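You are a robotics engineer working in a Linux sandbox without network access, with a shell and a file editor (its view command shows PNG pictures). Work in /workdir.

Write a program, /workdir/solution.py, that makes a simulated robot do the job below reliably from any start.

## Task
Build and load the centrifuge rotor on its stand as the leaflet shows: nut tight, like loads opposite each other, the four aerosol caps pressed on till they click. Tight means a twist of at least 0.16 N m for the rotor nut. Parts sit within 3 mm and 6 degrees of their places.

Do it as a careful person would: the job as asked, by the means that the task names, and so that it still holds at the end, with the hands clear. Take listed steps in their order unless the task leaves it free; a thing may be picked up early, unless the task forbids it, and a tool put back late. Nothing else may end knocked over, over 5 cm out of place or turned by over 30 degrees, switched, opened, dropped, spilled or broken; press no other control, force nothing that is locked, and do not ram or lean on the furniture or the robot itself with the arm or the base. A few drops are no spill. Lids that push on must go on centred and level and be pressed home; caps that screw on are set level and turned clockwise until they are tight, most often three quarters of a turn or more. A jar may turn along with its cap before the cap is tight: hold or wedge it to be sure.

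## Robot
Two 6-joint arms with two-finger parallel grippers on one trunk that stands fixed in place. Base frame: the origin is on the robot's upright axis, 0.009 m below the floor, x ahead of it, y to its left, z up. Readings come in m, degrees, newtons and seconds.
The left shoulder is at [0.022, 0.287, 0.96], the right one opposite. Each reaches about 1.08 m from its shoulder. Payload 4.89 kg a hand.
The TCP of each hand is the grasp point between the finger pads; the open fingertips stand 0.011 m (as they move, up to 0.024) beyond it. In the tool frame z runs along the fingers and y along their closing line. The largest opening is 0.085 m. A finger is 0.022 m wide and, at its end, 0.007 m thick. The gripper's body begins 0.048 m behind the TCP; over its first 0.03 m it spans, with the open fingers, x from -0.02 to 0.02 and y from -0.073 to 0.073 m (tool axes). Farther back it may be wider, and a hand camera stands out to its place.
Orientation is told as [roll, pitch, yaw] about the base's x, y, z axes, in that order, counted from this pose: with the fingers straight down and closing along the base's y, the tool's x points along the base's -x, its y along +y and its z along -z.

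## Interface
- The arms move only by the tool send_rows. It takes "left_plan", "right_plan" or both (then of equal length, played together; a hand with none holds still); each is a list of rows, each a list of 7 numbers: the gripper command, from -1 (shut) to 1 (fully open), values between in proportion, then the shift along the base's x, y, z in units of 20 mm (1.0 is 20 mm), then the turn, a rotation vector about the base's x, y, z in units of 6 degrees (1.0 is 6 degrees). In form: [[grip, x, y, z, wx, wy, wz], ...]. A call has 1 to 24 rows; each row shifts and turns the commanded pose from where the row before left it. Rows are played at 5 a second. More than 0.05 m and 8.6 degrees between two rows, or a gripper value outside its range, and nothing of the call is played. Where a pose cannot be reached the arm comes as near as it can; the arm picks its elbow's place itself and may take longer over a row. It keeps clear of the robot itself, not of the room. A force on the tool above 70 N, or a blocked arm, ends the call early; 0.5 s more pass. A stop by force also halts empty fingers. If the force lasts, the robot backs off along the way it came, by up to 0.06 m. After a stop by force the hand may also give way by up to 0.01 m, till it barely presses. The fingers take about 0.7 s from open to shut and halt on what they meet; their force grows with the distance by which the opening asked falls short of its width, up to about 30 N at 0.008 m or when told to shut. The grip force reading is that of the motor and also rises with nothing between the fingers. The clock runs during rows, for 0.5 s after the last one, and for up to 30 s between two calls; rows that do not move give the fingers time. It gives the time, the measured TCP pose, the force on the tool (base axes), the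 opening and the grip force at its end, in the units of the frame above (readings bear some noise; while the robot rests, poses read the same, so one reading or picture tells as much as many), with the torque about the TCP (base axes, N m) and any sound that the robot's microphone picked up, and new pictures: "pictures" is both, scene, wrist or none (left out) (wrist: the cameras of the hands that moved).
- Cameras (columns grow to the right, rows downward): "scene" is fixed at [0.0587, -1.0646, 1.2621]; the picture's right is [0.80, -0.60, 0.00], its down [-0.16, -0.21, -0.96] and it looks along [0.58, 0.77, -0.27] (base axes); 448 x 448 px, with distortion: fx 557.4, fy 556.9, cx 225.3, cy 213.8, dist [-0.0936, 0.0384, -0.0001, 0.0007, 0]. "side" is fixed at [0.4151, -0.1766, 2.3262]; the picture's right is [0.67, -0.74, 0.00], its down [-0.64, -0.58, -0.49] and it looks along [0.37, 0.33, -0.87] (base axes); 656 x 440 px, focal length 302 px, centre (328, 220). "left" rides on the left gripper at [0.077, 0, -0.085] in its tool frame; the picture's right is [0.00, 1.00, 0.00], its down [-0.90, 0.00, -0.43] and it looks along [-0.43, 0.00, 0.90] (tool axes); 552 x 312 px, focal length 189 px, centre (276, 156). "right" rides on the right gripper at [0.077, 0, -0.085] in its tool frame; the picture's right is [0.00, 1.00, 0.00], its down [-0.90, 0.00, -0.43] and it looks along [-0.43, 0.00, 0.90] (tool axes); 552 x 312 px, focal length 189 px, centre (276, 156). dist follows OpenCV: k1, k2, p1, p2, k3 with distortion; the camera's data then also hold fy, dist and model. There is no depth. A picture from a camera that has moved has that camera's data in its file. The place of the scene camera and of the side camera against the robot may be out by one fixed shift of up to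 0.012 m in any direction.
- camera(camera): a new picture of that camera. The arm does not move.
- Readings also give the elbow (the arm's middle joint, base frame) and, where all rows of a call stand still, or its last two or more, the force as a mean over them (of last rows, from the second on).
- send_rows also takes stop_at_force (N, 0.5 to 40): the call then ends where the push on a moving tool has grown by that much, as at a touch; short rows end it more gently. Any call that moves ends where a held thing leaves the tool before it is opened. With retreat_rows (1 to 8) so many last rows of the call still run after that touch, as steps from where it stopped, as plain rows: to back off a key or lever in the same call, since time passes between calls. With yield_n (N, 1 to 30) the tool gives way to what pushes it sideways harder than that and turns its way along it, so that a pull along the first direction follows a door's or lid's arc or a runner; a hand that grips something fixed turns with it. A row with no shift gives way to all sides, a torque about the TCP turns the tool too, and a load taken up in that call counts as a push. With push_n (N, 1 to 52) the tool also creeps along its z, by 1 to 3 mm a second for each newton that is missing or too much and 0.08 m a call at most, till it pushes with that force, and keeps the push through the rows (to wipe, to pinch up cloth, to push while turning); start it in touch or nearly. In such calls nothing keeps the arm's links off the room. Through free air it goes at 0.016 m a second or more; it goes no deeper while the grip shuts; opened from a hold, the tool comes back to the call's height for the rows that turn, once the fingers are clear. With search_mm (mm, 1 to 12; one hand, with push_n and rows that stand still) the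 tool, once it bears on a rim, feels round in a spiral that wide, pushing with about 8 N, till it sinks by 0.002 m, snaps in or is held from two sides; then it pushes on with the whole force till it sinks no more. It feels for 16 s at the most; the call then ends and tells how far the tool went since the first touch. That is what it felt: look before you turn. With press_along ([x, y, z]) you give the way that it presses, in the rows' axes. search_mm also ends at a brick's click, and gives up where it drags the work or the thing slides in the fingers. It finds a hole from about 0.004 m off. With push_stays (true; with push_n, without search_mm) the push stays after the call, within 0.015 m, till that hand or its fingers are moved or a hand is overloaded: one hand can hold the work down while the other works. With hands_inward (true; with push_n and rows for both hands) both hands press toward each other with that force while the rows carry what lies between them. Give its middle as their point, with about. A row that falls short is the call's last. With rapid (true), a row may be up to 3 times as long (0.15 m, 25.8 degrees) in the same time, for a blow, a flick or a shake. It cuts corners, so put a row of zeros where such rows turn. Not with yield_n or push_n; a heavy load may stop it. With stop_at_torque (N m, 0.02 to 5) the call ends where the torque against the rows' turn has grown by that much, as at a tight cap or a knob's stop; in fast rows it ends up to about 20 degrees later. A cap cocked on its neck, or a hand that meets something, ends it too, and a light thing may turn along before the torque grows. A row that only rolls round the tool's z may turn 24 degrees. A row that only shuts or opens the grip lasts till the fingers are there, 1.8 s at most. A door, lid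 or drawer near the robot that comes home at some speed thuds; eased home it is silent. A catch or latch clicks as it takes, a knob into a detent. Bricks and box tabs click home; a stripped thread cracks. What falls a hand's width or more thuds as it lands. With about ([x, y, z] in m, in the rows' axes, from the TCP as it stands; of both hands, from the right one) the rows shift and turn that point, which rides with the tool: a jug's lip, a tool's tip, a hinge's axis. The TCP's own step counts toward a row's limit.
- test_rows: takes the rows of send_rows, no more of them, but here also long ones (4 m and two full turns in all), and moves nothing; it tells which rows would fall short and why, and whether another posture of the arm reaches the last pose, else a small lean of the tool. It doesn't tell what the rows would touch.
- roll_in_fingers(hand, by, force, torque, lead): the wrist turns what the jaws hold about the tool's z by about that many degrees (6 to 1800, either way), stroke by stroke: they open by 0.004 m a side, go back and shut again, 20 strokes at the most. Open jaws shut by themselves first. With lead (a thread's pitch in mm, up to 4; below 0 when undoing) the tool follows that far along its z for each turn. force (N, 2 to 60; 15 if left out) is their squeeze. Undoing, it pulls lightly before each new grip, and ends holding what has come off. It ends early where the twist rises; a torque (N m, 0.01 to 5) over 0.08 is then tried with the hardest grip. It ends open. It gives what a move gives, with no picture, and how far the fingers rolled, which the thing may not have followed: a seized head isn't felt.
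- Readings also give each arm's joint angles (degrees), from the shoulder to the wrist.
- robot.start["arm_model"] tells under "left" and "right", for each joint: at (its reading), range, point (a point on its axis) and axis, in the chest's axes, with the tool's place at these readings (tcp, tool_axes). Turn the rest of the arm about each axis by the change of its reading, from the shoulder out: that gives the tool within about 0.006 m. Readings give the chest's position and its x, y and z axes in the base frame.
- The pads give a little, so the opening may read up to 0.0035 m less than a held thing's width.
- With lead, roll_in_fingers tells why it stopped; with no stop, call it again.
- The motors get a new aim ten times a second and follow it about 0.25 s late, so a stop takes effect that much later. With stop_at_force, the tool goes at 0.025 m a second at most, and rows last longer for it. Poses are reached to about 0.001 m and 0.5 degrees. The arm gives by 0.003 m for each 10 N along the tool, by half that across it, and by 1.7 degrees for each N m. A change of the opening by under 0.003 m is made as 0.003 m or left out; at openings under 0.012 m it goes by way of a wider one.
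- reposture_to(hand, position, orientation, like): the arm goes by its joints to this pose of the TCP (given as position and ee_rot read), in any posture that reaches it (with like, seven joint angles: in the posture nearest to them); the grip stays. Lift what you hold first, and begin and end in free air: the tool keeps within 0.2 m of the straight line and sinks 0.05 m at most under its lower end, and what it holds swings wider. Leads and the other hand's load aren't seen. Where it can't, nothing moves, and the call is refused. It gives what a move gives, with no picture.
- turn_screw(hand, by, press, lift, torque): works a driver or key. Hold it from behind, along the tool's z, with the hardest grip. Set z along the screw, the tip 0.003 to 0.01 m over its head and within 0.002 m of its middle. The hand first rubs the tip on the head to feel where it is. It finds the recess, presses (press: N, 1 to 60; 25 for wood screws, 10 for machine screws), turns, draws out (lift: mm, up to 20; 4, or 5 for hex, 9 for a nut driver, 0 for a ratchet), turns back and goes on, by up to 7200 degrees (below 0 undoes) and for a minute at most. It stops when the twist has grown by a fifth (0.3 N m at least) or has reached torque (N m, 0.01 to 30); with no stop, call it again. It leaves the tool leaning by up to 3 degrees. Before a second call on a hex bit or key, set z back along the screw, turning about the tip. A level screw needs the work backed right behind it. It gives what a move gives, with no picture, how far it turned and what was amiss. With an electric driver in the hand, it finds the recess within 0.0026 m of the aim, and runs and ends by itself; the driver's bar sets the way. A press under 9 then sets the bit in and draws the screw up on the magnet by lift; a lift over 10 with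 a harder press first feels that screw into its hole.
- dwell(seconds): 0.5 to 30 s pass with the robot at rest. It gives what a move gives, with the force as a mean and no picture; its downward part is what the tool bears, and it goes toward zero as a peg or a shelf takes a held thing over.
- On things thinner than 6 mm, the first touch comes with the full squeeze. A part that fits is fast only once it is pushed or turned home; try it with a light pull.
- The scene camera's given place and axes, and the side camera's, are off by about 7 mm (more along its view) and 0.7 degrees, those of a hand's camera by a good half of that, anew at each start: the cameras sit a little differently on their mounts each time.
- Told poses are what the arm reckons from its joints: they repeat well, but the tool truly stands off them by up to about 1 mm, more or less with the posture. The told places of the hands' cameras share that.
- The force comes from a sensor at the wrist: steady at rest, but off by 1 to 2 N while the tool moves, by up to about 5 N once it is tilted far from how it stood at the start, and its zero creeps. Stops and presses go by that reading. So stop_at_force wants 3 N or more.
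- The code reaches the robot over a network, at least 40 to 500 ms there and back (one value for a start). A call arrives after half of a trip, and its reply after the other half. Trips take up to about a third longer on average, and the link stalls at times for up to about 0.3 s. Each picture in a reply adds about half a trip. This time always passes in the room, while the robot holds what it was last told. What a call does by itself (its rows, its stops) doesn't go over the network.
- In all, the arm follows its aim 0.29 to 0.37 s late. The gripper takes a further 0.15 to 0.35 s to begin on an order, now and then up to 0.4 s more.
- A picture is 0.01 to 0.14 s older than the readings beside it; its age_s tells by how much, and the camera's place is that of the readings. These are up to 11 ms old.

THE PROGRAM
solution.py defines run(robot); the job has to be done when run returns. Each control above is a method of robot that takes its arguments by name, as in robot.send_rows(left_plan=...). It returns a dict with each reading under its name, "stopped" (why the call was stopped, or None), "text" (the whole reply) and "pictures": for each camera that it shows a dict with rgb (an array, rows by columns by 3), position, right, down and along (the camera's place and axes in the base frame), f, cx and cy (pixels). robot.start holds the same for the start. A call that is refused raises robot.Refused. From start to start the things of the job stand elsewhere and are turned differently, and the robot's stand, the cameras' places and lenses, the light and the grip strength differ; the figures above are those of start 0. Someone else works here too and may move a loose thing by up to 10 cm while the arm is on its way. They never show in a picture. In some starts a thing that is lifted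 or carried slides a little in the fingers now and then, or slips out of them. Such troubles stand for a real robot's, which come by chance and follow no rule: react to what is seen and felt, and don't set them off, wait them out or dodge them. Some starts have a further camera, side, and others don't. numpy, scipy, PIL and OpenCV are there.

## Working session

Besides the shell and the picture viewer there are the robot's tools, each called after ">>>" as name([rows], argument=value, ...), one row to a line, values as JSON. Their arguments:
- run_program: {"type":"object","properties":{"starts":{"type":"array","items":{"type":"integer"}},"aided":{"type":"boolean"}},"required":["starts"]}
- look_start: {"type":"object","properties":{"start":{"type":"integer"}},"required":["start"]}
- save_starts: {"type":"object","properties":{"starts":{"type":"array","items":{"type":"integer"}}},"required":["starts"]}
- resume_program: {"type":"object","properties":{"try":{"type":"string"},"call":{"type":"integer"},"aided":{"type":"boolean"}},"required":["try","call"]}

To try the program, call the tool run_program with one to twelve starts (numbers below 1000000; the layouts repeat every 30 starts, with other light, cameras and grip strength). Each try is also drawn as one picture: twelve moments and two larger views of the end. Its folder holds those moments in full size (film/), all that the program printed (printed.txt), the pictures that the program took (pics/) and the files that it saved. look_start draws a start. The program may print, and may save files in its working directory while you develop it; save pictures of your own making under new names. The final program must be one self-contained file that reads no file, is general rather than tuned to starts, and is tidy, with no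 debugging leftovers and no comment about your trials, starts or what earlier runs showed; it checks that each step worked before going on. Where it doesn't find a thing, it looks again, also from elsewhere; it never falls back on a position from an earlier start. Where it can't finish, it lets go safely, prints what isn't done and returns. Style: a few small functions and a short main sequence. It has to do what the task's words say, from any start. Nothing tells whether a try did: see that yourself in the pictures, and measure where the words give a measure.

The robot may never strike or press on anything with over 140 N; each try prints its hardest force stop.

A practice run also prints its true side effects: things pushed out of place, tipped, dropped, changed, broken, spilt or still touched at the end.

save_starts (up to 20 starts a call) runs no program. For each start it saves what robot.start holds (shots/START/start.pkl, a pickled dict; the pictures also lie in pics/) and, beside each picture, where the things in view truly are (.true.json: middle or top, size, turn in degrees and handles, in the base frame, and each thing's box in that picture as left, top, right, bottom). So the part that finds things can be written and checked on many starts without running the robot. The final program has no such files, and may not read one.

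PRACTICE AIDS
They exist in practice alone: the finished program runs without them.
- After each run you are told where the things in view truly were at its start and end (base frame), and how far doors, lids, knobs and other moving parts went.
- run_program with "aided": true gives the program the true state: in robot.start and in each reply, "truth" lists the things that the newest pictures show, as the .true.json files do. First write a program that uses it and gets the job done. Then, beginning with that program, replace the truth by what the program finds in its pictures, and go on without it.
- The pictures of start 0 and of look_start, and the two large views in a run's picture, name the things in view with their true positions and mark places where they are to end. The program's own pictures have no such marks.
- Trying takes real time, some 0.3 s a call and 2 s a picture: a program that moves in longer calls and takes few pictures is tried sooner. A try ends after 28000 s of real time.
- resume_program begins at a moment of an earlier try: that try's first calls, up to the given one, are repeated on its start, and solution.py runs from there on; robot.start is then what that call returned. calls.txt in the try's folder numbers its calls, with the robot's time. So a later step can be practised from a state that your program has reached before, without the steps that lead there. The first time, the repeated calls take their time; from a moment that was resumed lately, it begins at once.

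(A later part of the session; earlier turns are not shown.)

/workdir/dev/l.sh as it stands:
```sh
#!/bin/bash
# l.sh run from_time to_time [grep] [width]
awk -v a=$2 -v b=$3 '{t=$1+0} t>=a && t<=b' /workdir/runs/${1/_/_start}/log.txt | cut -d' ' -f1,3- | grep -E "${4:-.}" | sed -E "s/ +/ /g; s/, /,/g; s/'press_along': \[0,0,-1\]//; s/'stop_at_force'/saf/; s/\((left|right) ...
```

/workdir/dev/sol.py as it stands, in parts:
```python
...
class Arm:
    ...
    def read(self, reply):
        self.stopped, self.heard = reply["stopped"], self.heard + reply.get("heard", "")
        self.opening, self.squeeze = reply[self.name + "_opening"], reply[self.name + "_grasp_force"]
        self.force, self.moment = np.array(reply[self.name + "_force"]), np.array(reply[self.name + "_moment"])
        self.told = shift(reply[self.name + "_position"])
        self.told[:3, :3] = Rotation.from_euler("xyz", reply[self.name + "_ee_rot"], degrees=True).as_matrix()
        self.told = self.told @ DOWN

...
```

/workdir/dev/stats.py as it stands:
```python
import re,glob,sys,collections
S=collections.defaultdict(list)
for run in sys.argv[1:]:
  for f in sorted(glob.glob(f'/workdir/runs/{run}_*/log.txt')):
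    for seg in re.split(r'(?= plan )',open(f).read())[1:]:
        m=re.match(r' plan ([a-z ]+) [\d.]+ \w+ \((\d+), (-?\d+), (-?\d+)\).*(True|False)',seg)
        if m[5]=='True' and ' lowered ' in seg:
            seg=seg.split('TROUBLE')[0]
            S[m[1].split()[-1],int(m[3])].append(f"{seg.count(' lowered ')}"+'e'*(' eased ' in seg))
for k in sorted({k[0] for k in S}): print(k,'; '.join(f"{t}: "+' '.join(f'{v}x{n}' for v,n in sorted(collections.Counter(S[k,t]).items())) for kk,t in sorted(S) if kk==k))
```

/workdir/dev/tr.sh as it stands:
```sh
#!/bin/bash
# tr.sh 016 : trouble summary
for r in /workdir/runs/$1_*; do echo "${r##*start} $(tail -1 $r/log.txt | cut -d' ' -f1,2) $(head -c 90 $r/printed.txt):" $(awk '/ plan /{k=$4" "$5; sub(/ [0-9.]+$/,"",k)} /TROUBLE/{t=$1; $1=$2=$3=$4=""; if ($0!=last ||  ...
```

>>> run_program(starts=[72,73,76,77,78,79,80,81,82,83,84,85])

```text
start 72: the program ran to its end; ended at 1269 s after 498 calls; force stops 0; side effects: none; picture: runs/021_start72/film.png
truly, at the start (base frame, m): rotor stand middle [0.849, 0.033, 0.795], turned -83.0 degrees; rotor cross middle [0.878, -0.286, 0.763], turned 105.0 degrees; rotor bucket middle [0.898, 0.203, 0.777], turned -88.0 degrees; yellow tube adapter middle [0.692, -0.037, 0.782], turned -134.0 degrees; short yellow sample tube middle [0.701, -0.159, 0.786], turned -88.0 degrees; short yellow sample tube middle [0.703, -0.197, 0.786], turned -88.0 degrees; rotor bucket middle [0.643, 0.12, 0.777], turned -85.0 degrees; red tube adapter middle [0.968, 0.236, 0.782], turned 166.0 degrees; long red sample tube middle [0.704, -0.235, 0.799], turned -88.0 degrees; rotor bucket middle [0.921, 0.316, 0.777], turned 139.0 degrees; yellow tube adapter middle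 [1.016, 0.419, 0.782], turned 171.0 degrees; short yellow sample tube middle [0.705, -0.273, 0.786], turned -88.0 degrees; short yellow sample tube middle [0.707, -0.311, 0.786], turned -88.0 degrees; rotor bucket middle [0.9, 0.44, 0.777], turned -170.0 degrees; red tube adapter middle [0.806, 0.384, 0.782], turned 7.0 degrees; long red sample tube middle [0.708, -0.349, 0.799], turned -88.0 degrees
truly, at the end (base frame, m): rotor stand middle [0.849, 0.033, 0.795], turned -83.0 degrees; rotor cross middle [0.849, 0.033, 0.813], turned 97.0 degrees; rotor bucket middle [0.84, 0.104, 0.791], turned -83.0 degrees; yellow tube adapter middle [0.857, -0.039, 0.801], turned -83.0 degrees; short yellow sample tube middle [0.845, -0.039, 0.832], turned -97.0 degrees; short yellow sample tube middle [0.868, -0.036, 0.832], turned -125.0 degrees; rotor bucket middle [0.858, -0.04, 0.791], turned -83.0 degrees; red tube adapter middle [0.778, 0.023, 0.801], turned -173.0 degrees; long red sample tube middle [0.919, 0.041, 0.827], turned -65.0 degrees; rotor bucket middle [0.778, 0.023, 0.791], turned -173.0 degrees; yellow tube adapter middle [0.839, 0.105, 0.801], turned 97.0 degrees; short yellow sample tube middle [0.85, 0.106, 0.832], turned -53.0 degrees; short yellow sample tube middle [0.828, 0.103, 0.832], turned -19.0 degrees; rotor bucket middle [0.921, 0.041, 0.791], turned -173.0 degrees; red tube adapter middle [0.92, 0.041, 0.801], turned 7.0 degrees; long red sample tube middle [0.779, 0.023, 0.827], turned -68.0 degrees
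Done.

start 73: the program ran to its end; ended at 996 s after 448 calls; force stops 0; side effects: none; picture: runs/021_start73/film.png
truly, at the start (base frame, m): rotor stand middle [0.856, -0.032, 0.793], turned 171.0 degrees; rotor cross middle [0.88, -0.265, 0.761], turned -176.0 degrees; rotor bucket middle [0.886, 0.138, 0.775], turned -91.0 degrees; yellow tube adapter middle [0.782, 0.165, 0.78], turned -110.0 degrees; short yellow sample tube middle [0.667, -0.211, 0.784], turned -91.0 degrees; short yellow sample tube middle [0.666, -0.249, 0.784], turned -91.0 degrees; rotor bucket middle [0.812, 0.262, 0.775], turned 153.0 degrees; red tube adapter middle [0.973, 0.145, 0.78], turned 64.0 degrees; long red sample tube middle [0.665, -0.287, 0.797], turned -91.0 degrees; rotor bucket middle [0.621, 0.183, 0.775], turned 158.0 degrees; yellow tube adapter middle [0.898, 0.351, 0.78], turned -75.0 degrees; short yellow sample tube middle [0.664, -0.325, 0.784], turned -91.0 degrees; short yellow sample tube middle [0.663, -0.363, 0.784], turned -91.0 degrees; rotor bucket middle [0.796, 0.372, 0.775], turned -138.0 degrees; red tube adapter middle [0.683, 0.372, 0.78], turned -133.0 degrees; long red sample tube middle [0.662, -0.401, 0.797], turned -91.0 degrees
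truly, at the end (base frame, m): rotor stand middle [0.856, -0.032, 0.793], turned 171.0 degrees; rotor cross middle [0.856, -0.032, 0.811], turned 170.0 degrees; rotor bucket middle [0.869, 0.038, 0.789], turned -99.0 degrees; yellow tube adapter middle [0.869, 0.038, 0.798], turned -99.0 degrees; short yellow sample tube middle [0.88, 0.036, 0.83], turned -55.0 degrees; short yellow sample tube middle [0.858, 0.039, 0.83], turned -54.0 degrees; rotor bucket middle [0.784, -0.02, 0.789], turned 170.0 degrees; red tube adapter middle [0.785, -0.021, 0.798], turned -9.0 degrees; long red sample tube middle [0.926, -0.046, 0.824], turned -73.0 degrees; rotor bucket middle [0.927, -0.045, 0.789], turned 170.0 degrees; yellow tube adapter middle [0.844, -0.103, 0.798], turned -100.0 degrees; short yellow sample tube middle [0.856, -0.105, 0.83], turned -25.0 degrees; short yellow sample tube middle [0.832, -0.1, 0.83], turned -12.0 degrees; rotor bucket middle [0.844, -0.104, 0.789], turned -100.0 degrees; red tube adapter middle [0.926, -0.046, 0.798], turned 170.0 degrees; long red sample tube middle [0.786, -0.021, 0.824], turned -65.0 degrees
Done.

start 76: the program ran to its end; ended at 1072 s after 481 calls; force stops 0; side effects: none; picture: runs/021_start76/film.png
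truly, at the start (base frame, m): rotor stand middle [0.805, -0.002, 0.798], turned 167.0 degrees; rotor cross middle [0.885, -0.25, 0.766], turned 172.0 degrees; rotor bucket middle [0.645, 0.192, 0.78], turned -40.0 degrees; yellow tube adapter middle [0.634, 0.106, 0.785], turned 8.0 degrees; short yellow sample tube middle [0.703, -0.184, 0.789], turned -90.0 degrees; short yellow sample tube middle [0.702, -0.222, 0.789], turned -90.0 degrees; rotor bucket middle [0.874, 0.27, 0.78], turned 24.0 degrees; red tube adapter middle [0.64, 0.036, 0.785], turned 12.0 degrees; long red sample tube middle [0.702, -0.26, 0.802], turned -90.0 degrees; rotor bucket middle [1.077, 0.282, 0.78], turned 64.0 degrees; yellow tube adapter middle [0.722, 0.404, 0.785], turned 25.0 degrees; short yellow sample tube middle [0.702, -0.298, 0.789], turned -90.0 degrees; short yellow sample tube middle [0.702, -0.336, 0.789], turned -90.0 degrees; rotor bucket middle [0.969, 0.395, 0.78], turned 48.0 degrees; red tube adapter middle [0.979, 0.278, 0.785], turned -44.0 degrees; long red sample tube middle [0.701, -0.374, 0.802], turned -90.0 degrees
truly, at the end (base frame, m): rotor stand middle [0.805, -0.002, 0.798], turned 167.0 degrees; rotor cross middle [0.804, -0.002, 0.816], turned 167.0 degrees; rotor bucket middle [0.821, 0.068, 0.794], turned -103.0 degrees; yellow tube adapter middle [0.821, 0.068, 0.803], turned 77.0 degrees; short yellow sample tube middle [0.831, 0.064, 0.835], turned -41.0 degrees; short yellow sample tube middle [0.809, 0.069, 0.835], turned -41.0 degrees; rotor bucket middle [0.874, -0.019, 0.794], turned -13.0 degrees; red tube adapter middle [0.873, -0.019, 0.803], turned -13.0 degrees; long red sample tube middle [0.732, 0.014, 0.829], turned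 -72.0 degrees; rotor bucket middle [0.735, 0.014, 0.794], turned -13.0 degrees; yellow tube adapter middle [0.788, -0.073, 0.803], turned 76.0 degrees; short yellow sample tube middle [0.777, -0.068, 0.835], turned -119.0 degrees; short yellow sample tube middle [0.799, -0.075, 0.835], turned -15.0 degrees; rotor bucket middle [0.788, -0.073, 0.794], turned 77.0 degrees; red tube adapter middle [0.734, 0.014, 0.803], turned -14.0 degrees; long red sample tube middle [0.874, -0.02, 0.829], turned -75.0 degrees
Done.

start 77: the program ran to its end; ended at 1366 s after 780 calls; force stops 0; side effects: sr adapter2 on the floor; picture: runs/021_start77/film.png
truly, at the start (base frame, m): rotor stand middle [0.831, 0.021, 0.793], turned -83.0 degrees; rotor cross middle [0.911, -0.271, 0.762], turned -81.0 degrees; rotor bucket middle [0.954, 0.188, 0.776], turned -73.0 degrees; yellow tube adapter middle [1.004, 0.027, 0.78], turned -79.0 degrees; short yellow sample tube middle [0.72, -0.189, 0.785], turned -83.0 degrees; short yellow sample tube middle [0.724, -0.226, 0.785], turned -83.0 degrees; rotor bucket middle [0.885, 0.251, 0.776], turned -88.0 degrees; red tube adapter middle [0.698, 0.16, 0.78], turned -113.0 degrees; long red sample tube middle [0.729, -0.264, 0.797], turned -83.0 degrees; rotor bucket middle [0.771, 0.286, 0.776], turned 77.0 degrees; yellow tube adapter middle [0.715, 0.395, 0.78], turned 106.0 degrees; short yellow sample tube middle [0.733, -0.302, 0.785], turned -83.0 degrees; short yellow sample tube middle [0.738, -0.34, 0.785], turned -83.0 degrees; rotor bucket middle [0.988, 0.326, 0.776], turned 75.0 degrees; red tube adapter middle [0.676, 0.318, 0.78], turned -44.0 degrees; long red sample tube middle [0.742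, -0.377, 0.797], turned -83.0 degrees
truly, at the end (base frame, m): rotor stand middle [0.831, 0.021, 0.793], turned -83.0 degrees; rotor cross middle [0.831, 0.02, 0.811], turned -84.0 degrees; rotor bucket middle [0.824, 0.092, 0.789], turned -84.0 degrees; yellow tube adapter middle [0.838, -0.052, 0.799], turned -83.0 degrees; short yellow sample tube middle [0.72, -0.189, 0.785], turned -83.0 degrees; short yellow sample tube middle [0.724, -0.226, 0.785], turned -83.0 degrees; rotor bucket middle [0.838, -0.052, 0.789], turned -84.0 degrees; red tube adapter middle [0.698, 0.16, 0.78], turned -113.0 degrees; long red sample tube middle [0.729, -0.264, 0.797], turned -83.0 degrees; rotor bucket middle [0.903, 0.028, 0.789], turned 6.0 degrees; yellow tube adapter middle [0.206, 1.138, 0.021], turned -156.0 degrees; short yellow sample tube middle [0.733, -0.302, 0.785], turned -83.0 degrees; short yellow sample tube middle [0.738, -0.34, 0.785], turned -83.0 degrees; rotor bucket middle [0.76, 0.013, 0.789], turned 6.0 degrees; red tube adapter middle [0.676, 0.318, 0.78], turned -44.0 degrees; long red sample tube middle [0.742, -0.377, 0.797], turned -83.0 degrees
Gave up: no yellow adapter is to be seen. Not done: yellow adapter, red adapter, red adapter, red tube, yellow tube, yellow tube, yellow tube, yellow tube, red tube, cap, cap, cap, cap, levelling

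start 78: the program ran to its end; ended at 904 s after 451 calls; force stops 0; side effects: none; picture: runs/021_start78/film.png
truly, at the start (base frame, m): rotor stand middle [0.832, 0.133, 0.795], turned -159.0 degrees; rotor cross middle [0.872, -0.121, 0.763], turned -89.0 degrees; rotor bucket middle [0.84, 0.373, 0.777], turned -158.0 degrees; yellow tube adapter middle [0.628, 0.231, 0.781], turned -19.0 degrees; short yellow sample tube middle [0.682, -0.053, 0.786], turned -87.0 degrees; short yellow sample tube middle [0.684, -0.091, 0.786], turned -87.0 degrees; rotor bucket middle [0.979, 0.494, 0.777], turned -175.0 degrees; red tube adapter middle [0.92, 0.326, 0.781], turned -73.0 degrees; long red sample tube middle [0.686, -0.129, 0.799], turned -87.0 degrees; rotor bucket middle [0.829, 0.472, 0.777], turned -104.0 degrees; yellow tube adapter middle [0.955, 0.409, 0.781], turned 114.0 degrees; short yellow sample tube middle [0.688, -0.167, 0.786], turned -87.0 degrees; short yellow sample tube middle [0.69, -0.205, 0.786], turned -87.0 degrees; rotor bucket middle [0.854, 0.556, 0.777], turned 178.0 degrees; red tube adapter middle [0.601, 0.515, 0.781], turned -73.0 degrees; long red sample tube middle [0.692, -0.242, 0.799], turned -87.0 degrees
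truly, at the end (base frame, m): rotor stand middle [0.832, 0.133, 0.795], turned -159.0 degrees; rotor cross middle [0.832, 0.133, 0.813], turned -69.0 degrees; rotor bucket middle [0.9, 0.159, 0.791], turned -159.0 degrees; yellow tube adapter middle [0.857, 0.066, 0.8], turned -69.0 degrees; short yellow sample tube middle [0.867, 0.07, 0.832], turned -53.0 degrees; short yellow sample tube middle [0.846, 0.061, 0.832], turned -37.0 degrees; rotor bucket middle [0.766, 0.108, 0.791], turned -159.0 degrees; red tube adapter middle [0.766, 0.108, 0.8], turned -159.0 degrees; long red sample tube middle [0.899, 0.159, 0.826], turned -38.0 degrees; rotor bucket middle [0.857, 0.066, 0.791], turned -69.0 degrees; yellow tube adapter middle [0.806, 0.2, 0.8], turned 111.0 degrees; short yellow sample tube middle [0.817, 0.203, 0.832], turned -38.0 degrees; short yellow sample tube middle [0.795, 0.194, 0.832], turned -34.0 degrees; rotor bucket middle [0.806, 0.201, 0.791], turned 111.0 degrees; red tube adapter middle [0.899, 0.159, 0.8], turned -159.0 degrees; long red sample tube middle [0.766, 0.108, 0.826], turned -70.0 degrees
Done.

start 79: the program ran to its end; ended at 1035 s after 444 calls; force stops 0; side effects: none; picture: runs/021_start79/film.png
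truly, at the start (base frame, m): rotor stand middle [0.893, 0.125, 0.8], turned -1.0 degrees; rotor cross middle [0.882, -0.103, 0.768], turned 95.0 degrees; rotor bucket middle [0.911, 0.298, 0.782], turned -83.0 degrees; yellow tube adapter middle [0.709, 0.544, 0.786], turned 174.0 degrees; short yellow sample tube middle [0.724, -0.039, 0.791], turned -87.0 degrees; short yellow sample tube middle [0.726, -0.077, 0.791], turned -87.0 degrees; rotor bucket middle [0.906, 0.398, 0.782], turned -80.0 degrees; red tube adapter middle [0.681, 0.253, 0.786], turned -133.0 degrees; long red sample tube middle [0.727, -0.115, 0.803], turned -87.0 degrees; rotor bucket middle [0.971, 0.517, 0.782], turned 133.0 degrees; yellow tube adapter middle [1.123, 0.376, 0.786], turned 44.0 degrees; short yellow sample tube middle [0.729, -0.153, 0.791], turned -87.0 degrees; short yellow sample tube middle [0.731, -0.19, 0.791], turned -87.0 degrees; rotor bucket middle [0.734, 0.392, 0.782], turned -9.0 degrees; red tube adapter middle [0.782, 0.554, 0.786], turned -106.0 degrees; long red sample tube middle [0.732, -0.228, 0.803], turned -87.0 degrees
truly, at the end (base frame, m): rotor stand middle [0.893, 0.125, 0.8], turned -1.0 degrees; rotor cross middle [0.893, 0.125, 0.817], turned 91.0 degrees; rotor bucket middle [0.891, 0.196, 0.795], turned -89.0 degrees; yellow tube adapter middle [0.892, 0.054, 0.805], turned 91.0 degrees; short yellow sample tube middle [0.903, 0.054, 0.836], turned -44.0 degrees; short yellow sample tube middle [0.88, 0.053, 0.836], turned -59.0 degrees; rotor bucket middle [0.892, 0.053, 0.795], turned -89.0 degrees; red tube adapter middle [0.965, 0.126, 0.805], turned -179.0 degrees; long red sample tube middle [0.966, 0.125, 0.831], turned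 -66.0 degrees; rotor bucket middle [0.82, 0.123, 0.795], turned 1.0 degrees; yellow tube adapter middle [0.89, 0.196, 0.805], turned 91.0 degrees; short yellow sample tube middle [0.901, 0.197, 0.836], turned -28.0 degrees; short yellow sample tube middle [0.879, 0.196, 0.836], turned -27.0 degrees; rotor bucket middle [0.964, 0.126, 0.795], turned 1.0 degrees; red tube adapter middle [0.821, 0.123, 0.805], turned -179.0 degrees; long red sample tube middle [0.823, 0.123, 0.831], turned -66.0 degrees
Done.

start 80: the program ran to its end; ended at 1163 s after 537 calls; force stops 0; side effects: none; picture: runs/021_start80/film.png
truly, at the start (base frame, m): rotor stand middle [0.887, -0.088, 0.801], turned -4.0 degrees; rotor cross middle [0.897, -0.345, 0.769], turned -5.0 degrees; rotor bucket middle [0.827, 0.197, 0.783], turned -1.0 degrees; yellow tube adapter middle [0.973, 0.086, 0.788], turned 171.0 degrees; short yellow sample tube middle [0.734, -0.218, 0.792], turned -86.0 degrees; short yellow sample tube middle [0.737, -0.256, 0.792], turned -86.0 degrees; rotor bucket middle [0.799, 0.278, 0.783], turned -76.0 degrees; red tube adapter middle [0.688, 0.086, 0.788], turned 49.0 degrees; long red sample tube middle [0.74, -0.294, 0.805], turned -86.0 degrees; rotor bucket middle [0.779, 0.073, 0.783], turned 111.0 degrees; yellow tube adapter middle [1.049, 0.408, 0.788], turned -65.0 degrees; short yellow sample tube middle [0.743, -0.332, 0.792], turned -86.0 degrees; short yellow sample tube middle [0.745, -0.37, 0.792], turned -86.0 degrees; rotor bucket middle [0.899, 0.302, 0.783], turned 145.0 degrees; red tube adapter middle [0.88, 0.116, 0.788], turned -173.0 degrees; long red sample tube middle [0.748, -0.408, 0.805], turned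 -86.0 degrees
truly, at the end (base frame, m): rotor stand middle [0.886, -0.088, 0.801], turned -4.0 degrees; rotor cross middle [0.886, -0.088, 0.819], turned -3.0 degrees; rotor bucket middle [0.883, -0.159, 0.797], turned 87.0 degrees; yellow tube adapter middle [0.883, -0.16, 0.806], turned 87.0 degrees; short yellow sample tube middle [0.877, -0.014, 0.838], turned -27.0 degrees; short yellow sample tube middle [0.894, -0.162, 0.838], turned -14.0 degrees; rotor bucket middle [0.889, -0.017, 0.797], turned -93.0 degrees; red tube adapter middle [0.959, -0.092, 0.806], turned -3.0 degrees; long red sample tube middle [0.814, -0.084, 0.832], turned -77.0 degrees; rotor bucket middle [0.959, -0.091, 0.797], turned -3.0 degrees; yellow tube adapter middle [0.889, -0.016, 0.806], turned -93.0 degrees; short yellow sample tube middle [0.871, -0.16, 0.838], turned -13.0 degrees; short yellow sample tube middle [0.9, -0.016, 0.838], turned 13.0 degrees; rotor bucket middle [0.813, -0.084, 0.797], turned 177.0 degrees; red tube adapter middle [0.813, -0.084, 0.806], turned 177.0 degrees; long red sample tube middle [0.959, -0.092, 0.832], turned -48.0 degrees
Done.

start 81: the program ran to its end; ended at 1054 s after 518 calls; force stops 0; side effects: none; picture: runs/021_start81/film.png
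truly, at the start (base frame, m): rotor stand middle [0.901, 0.096, 0.797], turned -88.0 degrees; rotor cross middle [0.945, -0.168, 0.765], turned -158.0 degrees; rotor bucket middle [0.719, 0.126, 0.779], turned -151.0 degrees; yellow tube adapter middle [0.68, 0.371, 0.783], turned 62.0 degrees; short yellow sample tube middle [0.756, -0.077, 0.788], turned -87.0 degrees; short yellow sample tube middle [0.757, -0.115, 0.788], turned -87.0 degrees; rotor bucket middle [0.954, 0.277, 0.779], turned -26.0 degrees; red tube adapter middle [0.667, 0.217, 0.783], turned -127.0 degrees; long red sample tube middle [0.759, -0.153, 0.8], turned -87.0 degrees; rotor bucket middle [0.927, 0.385, 0.779], turned -95.0 degrees; yellow tube adapter middle [1.046, 0.31, 0.783], turned -12.0 degrees; short yellow sample tube middle [0.761, -0.191, 0.788], turned -87.0 degrees; short yellow sample tube middle [0.763, -0.229, 0.788], turned -87.0 degrees; rotor bucket middle [0.981, 0.485, 0.779], turned -43.0 degrees; red tube adapter middle [0.832, 0.521, 0.783], turned -14.0 degrees; long red sample tube middle [0.765, -0.267, 0.8], turned -87.0 degrees
truly, at the end (base frame, m): rotor stand middle [0.901, 0.096, 0.797], turned -89.0 degrees; rotor cross middle [0.901, 0.096, 0.815], turned 180.0 degrees; rotor bucket middle [0.901, 0.169, 0.793], turned -91.0 degrees; yellow tube adapter middle [0.899, 0.023, 0.802], turned 90.0 degrees; short yellow sample tube middle [0.91, 0.025, 0.834], turned -43.0 degrees; short yellow sample tube middle [0.887, 0.025, 0.834], turned -55.0 degrees; rotor bucket middle [0.973, 0.097, 0.793], turned 0.0 degrees; red tube adapter middle [0.828, 0.097, 0.802], turned 180.0 degrees; long red sample tube middle [0.971, 0.097, 0.828], turned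 -64.0 degrees; rotor bucket middle [0.9, 0.023, 0.793], turned -90.0 degrees; yellow tube adapter middle [0.901, 0.168, 0.802], turned -91.0 degrees; short yellow sample tube middle [0.912, 0.167, 0.833], turned -45.0 degrees; short yellow sample tube middle [0.89, 0.168, 0.834], turned -29.0 degrees; rotor bucket middle [0.828, 0.097, 0.793], turned 180.0 degrees; red tube adapter middle [0.973, 0.097, 0.802], turned 0.0 degrees; long red sample tube middle [0.828, 0.096, 0.828], turned -65.0 degrees
Done.

start 82: the program ran to its end; ended at 1067 s after 444 calls; force stops 0; side effects: none; picture: runs/021_start82/film.png
truly, at the start (base frame, m): rotor stand middle [0.856, 0.113, 0.794], turned -81.0 degrees; rotor cross middle [0.908, -0.149, 0.762], turned 180.0 degrees; rotor bucket middle [0.918, 0.28, 0.776], turned -86.0 degrees; yellow tube adapter middle [0.684, 0.208, 0.781], turned -173.0 degrees; short yellow sample tube middle [0.732, -0.108, 0.785], turned -84.0 degrees; short yellow sample tube middle [0.737, -0.146, 0.785], turned -84.0 degrees; rotor bucket middle [0.911, 0.357, 0.776], turned 9.0 degrees; red tube adapter middle [0.673, 0.483, 0.781], turned -175.0 degrees; long red sample tube middle [0.741, -0.184, 0.798], turned -84.0 degrees; rotor bucket middle [0.738, 0.408, 0.776], turned -132.0 degrees; yellow tube adapter middle [0.635, 0.315, 0.781], turned 115.0 degrees; short yellow sample tube middle [0.745, -0.221, 0.785], turned -84.0 degrees; short yellow sample tube middle [0.749, -0.259, 0.785], turned -84.0 degrees; rotor bucket middle [0.951, 0.502, 0.776], turned -125.0 degrees; red tube adapter middle [0.828, 0.386, 0.781], turned -92.0 degrees; long red sample tube middle [0.754, -0.297, 0.798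], turned -84.0 degrees
truly, at the end (base frame, m): rotor stand middle [0.856, 0.113, 0.794], turned -81.0 degrees; rotor cross middle [0.856, 0.113, 0.812], turned -170.0 degrees; rotor bucket middle [0.867, 0.042, 0.79], turned -80.0 degrees; yellow tube adapter middle [0.842, 0.184, 0.799], turned 100.0 degrees; short yellow sample tube middle [0.877, 0.045, 0.831], turned -45.0 degrees; short yellow sample tube middle [0.854, 0.04, 0.831], turned -44.0 degrees; rotor bucket middle [0.784, 0.1, 0.79], turned 10.0 degrees; red tube adapter middle [0.926, 0.125, 0.799], turned -170.0 degrees; long red sample tube middle [0.924, 0.124, 0.825], turned -47.0 degrees; rotor bucket middle [0.927, 0.124, 0.79], turned -170.0 degrees; yellow tube adapter middle [0.866, 0.043, 0.799], turned 100.0 degrees; short yellow sample tube middle [0.853, 0.185, 0.831], turned -43.0 degrees; short yellow sample tube middle [0.831, 0.181, 0.831], turned -16.0 degrees; rotor bucket middle [0.842, 0.185, 0.79], turned -80.0 degrees; red tube adapter middle [0.784, 0.1, 0.799], turned -170.0 degrees; long red sample tube middle [0.785, 0.1, 0.825], turned -62.0 degrees
Done.

start 83: the program ran to its end; ended at 944 s after 454 calls; force stops 0; side effects: none; picture: runs/021_start83/film.png
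truly, at the start (base frame, m): rotor stand middle [0.86, -0.137, 0.787], turned -96.0 degrees; rotor cross middle [0.873, -0.384, 0.755], turned 102.0 degrees; rotor bucket middle [0.923, 0.014, 0.769], turned -115.0 degrees; yellow tube adapter middle [1.024, 0.028, 0.774], turned 51.0 degrees; short yellow sample tube middle [0.705, -0.316, 0.778], turned -96.0 degrees; short yellow sample tube middle [0.701, -0.354, 0.778], turned -96.0 degrees; rotor bucket middle [0.921, 0.096, 0.769], turned -103.0 degrees; red tube adapter middle [0.71, -0.106, 0.774], turned 10.0 degrees; long red sample tube middle [0.697, -0.392, 0.791], turned -96.0 degrees; rotor bucket middle [0.836, 0.135, 0.769], turned -98.0 degrees; yellow tube adapter middle [0.828, 0.054, 0.774], turned 17.0 degrees; short yellow sample tube middle [0.693, -0.43, 0.778], turned -96.0 degrees; short yellow sample tube middle [0.689, -0.467, 0.778], turned -96.0 degrees; rotor bucket middle [0.986, 0.244, 0.769], turned -68.0 degrees; red tube adapter middle [0.77, 0.266, 0.774], turned -174.0 degrees; long red sample tube middle [0.685, -0.505, 0.791], turned -96.0 degrees
truly, at the end (base frame, m): rotor stand middle [0.86, -0.137, 0.787], turned -96.0 degrees; rotor cross middle [0.86, -0.137, 0.805], turned 84.0 degrees; rotor bucket middle [0.852, -0.208, 0.783], turned -96.0 degrees; yellow tube adapter middle [0.852, -0.207, 0.792], turned 84.0 degrees; short yellow sample tube middle [0.856, -0.064, 0.824], turned -162.0 degrees; short yellow sample tube middle [0.862, -0.209, 0.824], turned -15.0 degrees; rotor bucket middle [0.868, -0.065, 0.783], turned -96.0 degrees; red tube adapter middle [0.932, -0.144, 0.792], turned -6.0 degrees; long red sample tube middle [0.788, -0.129,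 0.818], turned -72.0 degrees; rotor bucket middle [0.931, -0.144, 0.783], turned 174.0 degrees; yellow tube adapter middle [0.867, -0.066, 0.792], turned 84.0 degrees; short yellow sample tube middle [0.84, -0.206, 0.824], turned -13.0 degrees; short yellow sample tube middle [0.878, -0.067, 0.824], turned -13.0 degrees; rotor bucket middle [0.788, -0.129, 0.783], turned 174.0 degrees; red tube adapter middle [0.787, -0.129, 0.792], turned 174.0 degrees; long red sample tube middle [0.933, -0.145, 0.818], turned -72.0 degrees
Done.

start 84: the program ran to its end; ended at 1020 s after 494 calls; force stops 0; side effects: none; picture: runs/021_start84/film.png
truly, at the start (base frame, m): rotor stand middle [0.872, -0.143, 0.797], turned -100.0 degrees; rotor cross middle [0.882, -0.478, 0.765], turned 166.0 degrees; rotor bucket middle [0.684, -0.074, 0.779], turned 13.0 degrees; yellow tube adapter middle [0.683, 0.063, 0.784], turned -170.0 degrees; short yellow sample tube middle [0.705, -0.316, 0.788], turned -97.0 degrees; short yellow sample tube middle [0.701, -0.354, 0.788], turned -97.0 degrees; rotor bucket middle [1.04, 0.228, 0.779], turned -3.0 degrees; red tube adapter middle [0.877, 0.119, 0.784], turned 88.0 degrees; long red sample tube middle [0.696, -0.392, 0.801], turned -97.0 degrees; rotor bucket middle [0.97, 0.147, 0.779], turned -103.0 degrees; yellow tube adapter middle [0.895, 0.01, 0.784], turned 49.0 degrees; short yellow sample tube middle [0.691, -0.43, 0.788], turned -97.0 degrees; short yellow sample tube middle [0.687, -0.467, 0.788], turned -97.0 degrees; rotor bucket middle [0.974, 0.002, 0.779], turned 77.0 degrees; red tube adapter middle [0.972, 0.213, 0.784], turned 53.0 degrees; long red sample tube middle [0.682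, -0.505, 0.801], turned -97.0 degrees
truly, at the end (base frame, m): rotor stand middle [0.872, -0.143, 0.797], turned -100.0 degrees; rotor cross middle [0.872, -0.143, 0.815], turned 169.0 degrees; rotor bucket middle [0.942, -0.156, 0.793], turned -11.0 degrees; yellow tube adapter middle [0.887, -0.073, 0.802], turned 79.0 degrees; short yellow sample tube middle [0.868, -0.214, 0.834], turned -94.0 degrees; short yellow sample tube middle [0.875, -0.071, 0.834], turned -169.0 degrees; rotor bucket middle [0.801, -0.129, 0.793], turned -11.0 degrees; red tube adapter middle [0.942, -0.157, 0.802], turned 169.0 degrees; long red sample tube middle [0.942, -0.157, 0.828], turned -78.0 degrees; rotor bucket middle [0.857, -0.214, 0.793], turned -101.0 degrees; yellow tube adapter middle [0.857, -0.213, 0.802], turned 79.0 degrees; short yellow sample tube middle [0.897, -0.076, 0.834], turned -3.0 degrees; short yellow sample tube middle [0.845, -0.21, 0.834], turned -19.0 degrees; rotor bucket middle [0.887, -0.073, 0.793], turned 79.0 degrees; red tube adapter middle [0.801, -0.129, 0.802], turned -11.0 degrees; long red sample tube middle [0.801, -0.129, 0.828], turned -79.0 degrees
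Done.

start 85: the program ran to its end; ended at 1056 s after 453 calls; force stops 0; side effects: none; picture: runs/021_start85/film.png
truly, at the start (base frame, m): rotor stand middle [0.834, -0.002, 0.786], turned -91.0 degrees; rotor cross middle [0.873, -0.268, 0.755], turned -25.0 degrees; rotor bucket middle [0.97, 0.152, 0.769], turned -104.0 degrees; yellow tube adapter middle [0.979, -0.033, 0.773], turned -5.0 degrees; short yellow sample tube middle [0.714, -0.2, 0.778], turned -91.0 degrees; short yellow sample tube middle [0.713, -0.238, 0.778], turned -91.0 degrees; rotor bucket middle [0.928, 0.238, 0.769], turned -90.0 degrees; red tube adapter middle [0.876, 0.157, 0.773], turned -153.0 degrees; long red sample tube middle [0.712, -0.276, 0.79], turned -91.0 degrees; rotor bucket middle [1.011, 0.338, 0.769], turned 29.0 degrees; yellow tube adapter middle [0.903, 0.3, 0.773], turned 83.0 degrees; short yellow sample tube middle [0.712, -0.314, 0.778], turned -91.0 degrees; short yellow sample tube middle [0.711, -0.352, 0.778], turned -91.0 degrees; rotor bucket middle [0.822, 0.341, 0.769], turned -5.0 degrees; red tube adapter middle [0.689, 0.208, 0.773], turned -94.0 degrees; long red sample tube middle [0.711, -0.39, 0.79], turned -91.0 degrees
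truly, at the end (base frame, m): rotor stand middle [0.834, -0.002, 0.786], turned -91.0 degrees; rotor cross middle [0.834, -0.002, 0.804], turned -2.0 degrees; rotor bucket middle [0.832, -0.074, 0.782], turned -92.0 degrees; yellow tube adapter middle [0.832, -0.073, 0.792], turned 88.0 degrees; short yellow sample tube middle [0.847, 0.068, 0.823], turned -48.0 degrees; short yellow sample tube middle [0.824, 0.07, 0.823], turned -94.0 degrees; rotor bucket middle [0.837, 0.071, 0.782], turned -92.0 degrees; red tube adapter middle [0.905, -0.002, 0.792], turned 178.0 degrees; long red sample tube middle [0.904, -0.001, 0.818], turned -74.0 degrees; rotor bucket middle [0.761, 0.0, 0.782], turned -2.0 degrees; yellow tube adapter middle [0.836, 0.07, 0.792], turned 88.0 degrees; short yellow sample tube middle [0.843, -0.073, 0.823], turned -17.0 degrees; short yellow sample tube middle [0.82, -0.072, 0.823], turned -17.0 degrees; rotor bucket middle [0.906, -0.003, 0.782], turned -2.0 degrees; red tube adapter middle [0.761, 0.001, 0.792], turned 179.0 degrees; long red sample tube middle [0.761, 0.0, 0.818], turned -72.0 degrees
Done.
```

```bash
cd /workdir/dev; ./tr.sh 021; python3 stats.py 021
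```

```text
72 1269s cpu77 Done.:
73 996s cpu58 Done.: 742s [cap] moved;
76 1072s cpu60 Done.: 671s [yellow tube] the yellow tube has slid too far in the fingers; 680s [aside yellow] something is in the way on the bench;
77 1366s cpu91 Gave up: no yellow adapter is to be seen. Not done: yellow adapter, red adapter, red adapt: 434s [yellow adapter] SLIP; 591s [yellow adapter] no yellow adapter is to be seen;
78 904s cpu55 Done.:
79 1035s cpu54 Done.:
80 1163s cpu81 Done.: 80s [cross] SLIP; 662s [yellow tube] the yellow tube has slid too far in the fingers; 937s [cap] SLIP;
81 1054s cpu68 Done.: 741s [cap] the cap has slid too far in the fingers;
82 1067s cpu55 Done.:
83 944s cpu52 Done.:
84 1020s cpu63 Done.: 605s [yellow tube] SLIP;
85 1056s cpu54 Done.:
adapter -40: 1ex1; -30: 1x1; 0: 1x9; 10: 1x20; 20: 1x8 1ex1; 30: 1x4; 40: 1x1
bucket 0: 1x3; 10: 1x24 1ex1 2x1; 20: 1x14; 30: 1x3; 40: 1x2
cap -60: 1ex1; -50: 1x2 1ex9; -40: 1ex2; 10: 1x1 1ex2; 20: 1x2 1ex1; 30: 1x5 1ex2; 40: 1x2 1ex1; 50: 1x4 1ex4; 60: 1x3 1ex4
cross 0: 1x1; 10: 1x6 1ex1; 20: 1x3; 30: 1ex1
nut 0: 1x4; 10: 1x7 1ex1
tube 0: 1x21; 10: 1x29 1ex4; 20: 1x10 1ex2; 30: 1x1
```

```bash
cd /workdir/dev; ./l.sh 021_77 405 445 . 190; python3 -c "
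import cv2,numpy as np,glob,re
d='/workdir/runs/021_start77/'
log=open(d+'log.txt').read()
n=[int(k) for t,k in re.findall(r'^(\d+)s cpu\d+ \[(\d+)\] (?:close|again)',log,re.M) if 420<int(t)<470]
a=cv2.imread(d+'snap%03d.jpg'%n[0]); b=cv2.imread(d+'snap%03d.jpg'%n[1])
cv2.imwrite('/workdir/view/a.png',cv2.resize(np.hstack([a,b[:624]]),None,fx=.7,fy=.7,interpolation=cv2.INTER_AREA))"
```

```text
406s #172 l1 {saf: 4} [986.6 327.7 818.8] [-0.1,-9.8,-15.8] F [0.0,-0.1,0.4] o 0.0532 0.1 
406s [35] close [ 0.8 -0.1 0. ] [ 0. 0. 358.1] 0.735
408s #174 l1 [986.4 327.6 818.7] [-0.1,-10.0,-15.6] F [-0.4,0.0,0.0] o 0.042 41.2 
413s #175 l20 [705.1 7.4 910.1] [-0.1,-5.8,-82.7] F [0.5,0.2,-1.2] o 0.042 41.6 
414s #177 l2 [759.9 14.3 910.1] [-0.2,-9.9,-82.6] F [-0.1,0.2,-1.6] o 0.042 41.5 
414s hold 0.75 [ 0. -0.5 -0.1] [-0.1,-0.1,0.0] 0.669 [ 0.2 -0.5 -0.4] [-0.2,-0.1,0.1] 
414s [36] held
414s [37] target cross [0.1 0.4 0. ] [0.0,0.0,0.1] 0.593
414s room 6.52 1.19 0.276
421s #179 l15 {saf: 4} [760.4 14.4 834.6] [-0.3,-9.9,-82.7] F [-2.8,-0.6,-0.3] o 0.042 41.9 
421s lowered [-0.3 0.1 -0.1] [0.0,0.1,0.0]
422s #180 l1 [761.1 13.9 833.8] [-0.3,-9.9,-82.7] F [0.6,0.1,0.1] o 0.0532 0 
424s #181 l3 [762.4 3.7 880.8] [-0.3,-9.9,-82.7] F [0.3,-0.1,-0.6] o 0.0532 0.1 
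424s [38] target cross [-0.6 -0.2 0. ] [0.0,0.0,0.1] 0.611
424s [39] seated bucket 0.694
424s == checkpoint call 182 yellow adapter
424s plan yellow adapter 3.73 left (29,10,0) [714.7 395.8 0. ] [840.6 -51.2 25.7] True
428s #183 l15 [732.1 401.2 880.8] [0.3,-10.0,17.0] F [-0.2,-0.7,0.6] o 0.04 0 
428s [40] pick yellow adapter [ 0.3 -0.5 -0. ] [ 0. 0. -1502.8] 0.919
429s #185 l1 [712.8 394.7 862.2] [0.2,-10.1,15.5] F [0.4,-0.2,0.0] o 0.04 0 
431s #186 l1 {saf: 4} [713.1 394.6 827.1] [0.2,-10.0,15.6] F [0.2,0.2,-0.2] o 0.04 0 
431s [41] close [ 1.4 -0.8 0. ] [ 0. 0. -1580.5] 0.948
433s #188 l1 [713.1 394.6 827. ] [0.2,-10.0,15.6] F [0.0,0.0,0.1] o 0.0288 41.7 
434s #189 l22 [713.8 394.4 941.9] [0.2,-10.0,15.6] F [0.3,-0.5,-0.7] o 0 31.9 STOP row 6 : the held thing left the tool
434s !! TROUBLE the part slipped out of the fingers
434s == checkpoint call 189 recover
436s #190 l1 [713.7 394.4 942.5] [0.2,-10.0,15.6] F [-0.2,0.1,-0.9] o 0.016 0.1 heard: thud
437s #191 l3 [713.8 394.3 967.1] [0.2,-10.0,15.6] F [0.6,-0.2,-0.9] o 0.016 0 
439s #192 l3 [764.9 393. 958. ] [0.0,2.5,-2.1] F [-0.5,-0.1,-0.3] o 0.0852 0.1 
442s #194 l7 [703.3 380.9 962.4] [0.1,-17.4,47.8] F [0.0,-0.1,0.0] o 0.0852 0.1 
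445s #196 l13 [705.3 410.5 963.3] [0.0,-17.2,-52.4] F [0.2,-0.2,-0.3] o 0.0852 0.2 
445s [42] again ['yellow adapter']
```

View /workdir/view/a.png

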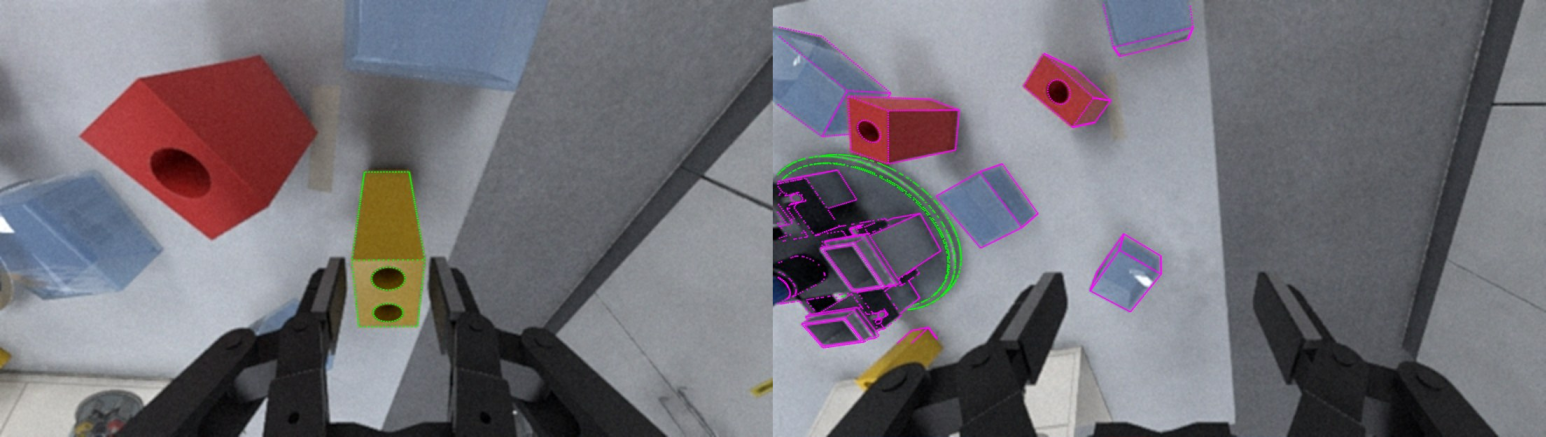

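```bash
cd /workdir/dev; ./l.sh 021_76 645 740 'plan|hold|room|lowered|eased|TROUBLE|found|doubt' 150; echo; ./l.sh 021_80 640 700 'plan|hold|room|lowered|eased|TROUBLE|found|doubt' 150; echo;  ./l.sh 021_81 700 742 'plan|hold|room|lowered|eased|TROUBLE|found|doubt' 150
```

```text
646s hold 0.499 [0.2 0.3 0.1] [-0.1,-1.9,0.0] 0.635 [-2.8 0.3 7.4] [-0.1,-1.6,0.0] SLID
646s room 7.53 7.81 1.66
649s lowered [ 0.4 0.2 49.1] [-0.1,0.0,-0.2]
667s eased [-1.2 -1.4 48.3] [-0.4,-0.4,-0.2]
671s hold 0.713 [-0.7 0.2 -0.1] [-0.3,0.3,0.0] 0.627 [-0.9 0.2 -0. ] [-0.3,0.6,0.0] 
671s room 7.99 7.95 1.37
671s !! TROUBLE the yellow tube has slid too far in the fingers
673s hold 0.7 [ 0.2 -0.5 0. ] [-0.2,0.6,0.0] 0.613 [ 1. -0.5 -1.1] [-0.2,0.5,0.0] 
673s plan aside yellow tube 2.15 left (16,0,0) [807.1 70. 133.7] [ 702. -220.2 4. ] False
677s hold 0.746 [-0.3 0.3 -0.1] [0.4,0.7,-0.1] 0.686 [ 0.4 0.4 -0.9] [0.4,0.7,-0.1] 
680s lowered [ 0.4 -0.4 30.8] [-0.2,0.0,0.1]
680s !! TROUBLE something is in the way on the bench
682s hold 0.69 [-0.4 -0.2 -0.1] [0.2,0.5,-0.0] 0.695 [ 0.4 -0.1 -1.5] [0.1,2.0,-0.0] SLID
682s plan aside yellow tube 2.13 left (16,0,0) [ 699.5 -217.2 120.8] [ 702. -220.2 4. ] False
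684s hold 0.749 [-0. 0.1 0. ] [-0.0,0.5,0.0] 0.676 [-0.7 0.1 0.9] [-0.1,0.7,0.0] 
689s lowered [ 0.6 -1.1 -0.4] [-0.0,-0.1,0.0]
702s plan yellow tube 3.68 left (16,10,0) [ 702.1 -221.3 4. ] [806.4 72. 49.5] True
720s hold 0.844 [-0.3 0.2 0.1] [0.5,-1.7,-0.1] 0.778 [-1.8 0.1 2. ] [0.5,-1.1,-0.1] 
720s room 4.79 0.345 1.73
726s lowered [ 0.7 -0.1 0.1] [0.1,-0.3,-0.1]
729s plan yellow tube 3.37 right (16,0,0) [ 701.5 -335.1 4. ] [799.5 -75.1 49.5] True

643s lowered [-0. -0.4 0.4] [-0.1,0.0,0.2]
646s plan yellow tube 3.82 right (16,20,0) [ 734.5 -218.3 4. ] [902.5 -17.3 49.6] True
662s hold 0.528 [0.2 0.5 0.1] [-0.1,-0.9,0.0] 0.618 [1.6 0.5 0. ] [0.0,-17.6,-0.0] SLID
662s room -1e+03 3.6 17.8
662s !! TROUBLE the yellow tube has slid too far in the fingers
664s hold 0.731 [-0.2 0.2 -0. ] [-0.2,0.2,0.0] 0.637 [-0.9 0.1 0.8] [-0.2,0.4,0.0] 
664s plan aside yellow tube 2.07 right (16,0,0) [922. -6.1 142.5] [ 735.4 -220.3 4. ] False
668s hold 0.603 [ 0.1 -0.1 0. ] [-0.2,0.1,0.0] 0.615 [-1.7 -0.4 1.2] [0.1,18.8,-0.0] SLID
673s lowered [ 0.4 0.3 -0.4] [0.1,-0.3,0.2]
686s plan yellow tube 3.8 right (16,20,0) [ 745.9 -369.8 4. ] [901.5 -16.9 49.7] True

714s [103] doubt cap 0.382 0.62 [834.6 342.8 21.1] [839.8 341. 21.1]
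714s [104] doubt cap 0.357 0.46 [778.8 436.1 21.1] [788.8 435. 21.1]
730s hold 0.706 [-1.5 0.2 -0.3] [0.1,1.0,0.0] 0.733 [-1.7 0.1 -0.9] [-0.0,0.7,-0.0] SLID
730s room 18.4 2.21 1.01
735s lowered [ 1.3 -0.4 13.3] [-0.3,-0.6,-0.1]
738s eased [1.2 0.5 7.1] [-0.4,-0.5,0.5]
741s hold 0.38 [-0.5 -0.6 0.1] [-0.1,-0.6,0.1] 0.608 [-2. -0. 1.6] [0.0,-8.2,-0.1] SLID
741s room -1e+03 1.08 7.33
741s !! TROUBLE the cap has slid too far in the fingers
741s hold 0.743 [ 0.3 0.1 -0. ] [-0.1,-0.0,0.1] 0.761 [-1. 0.2 2.1] [-0.0,6.8,-0.1] SLID
741s plan aside cap 3.83 left (59,0,0) [971.2 96.5 156.8] [695. 145. 0.] False
```

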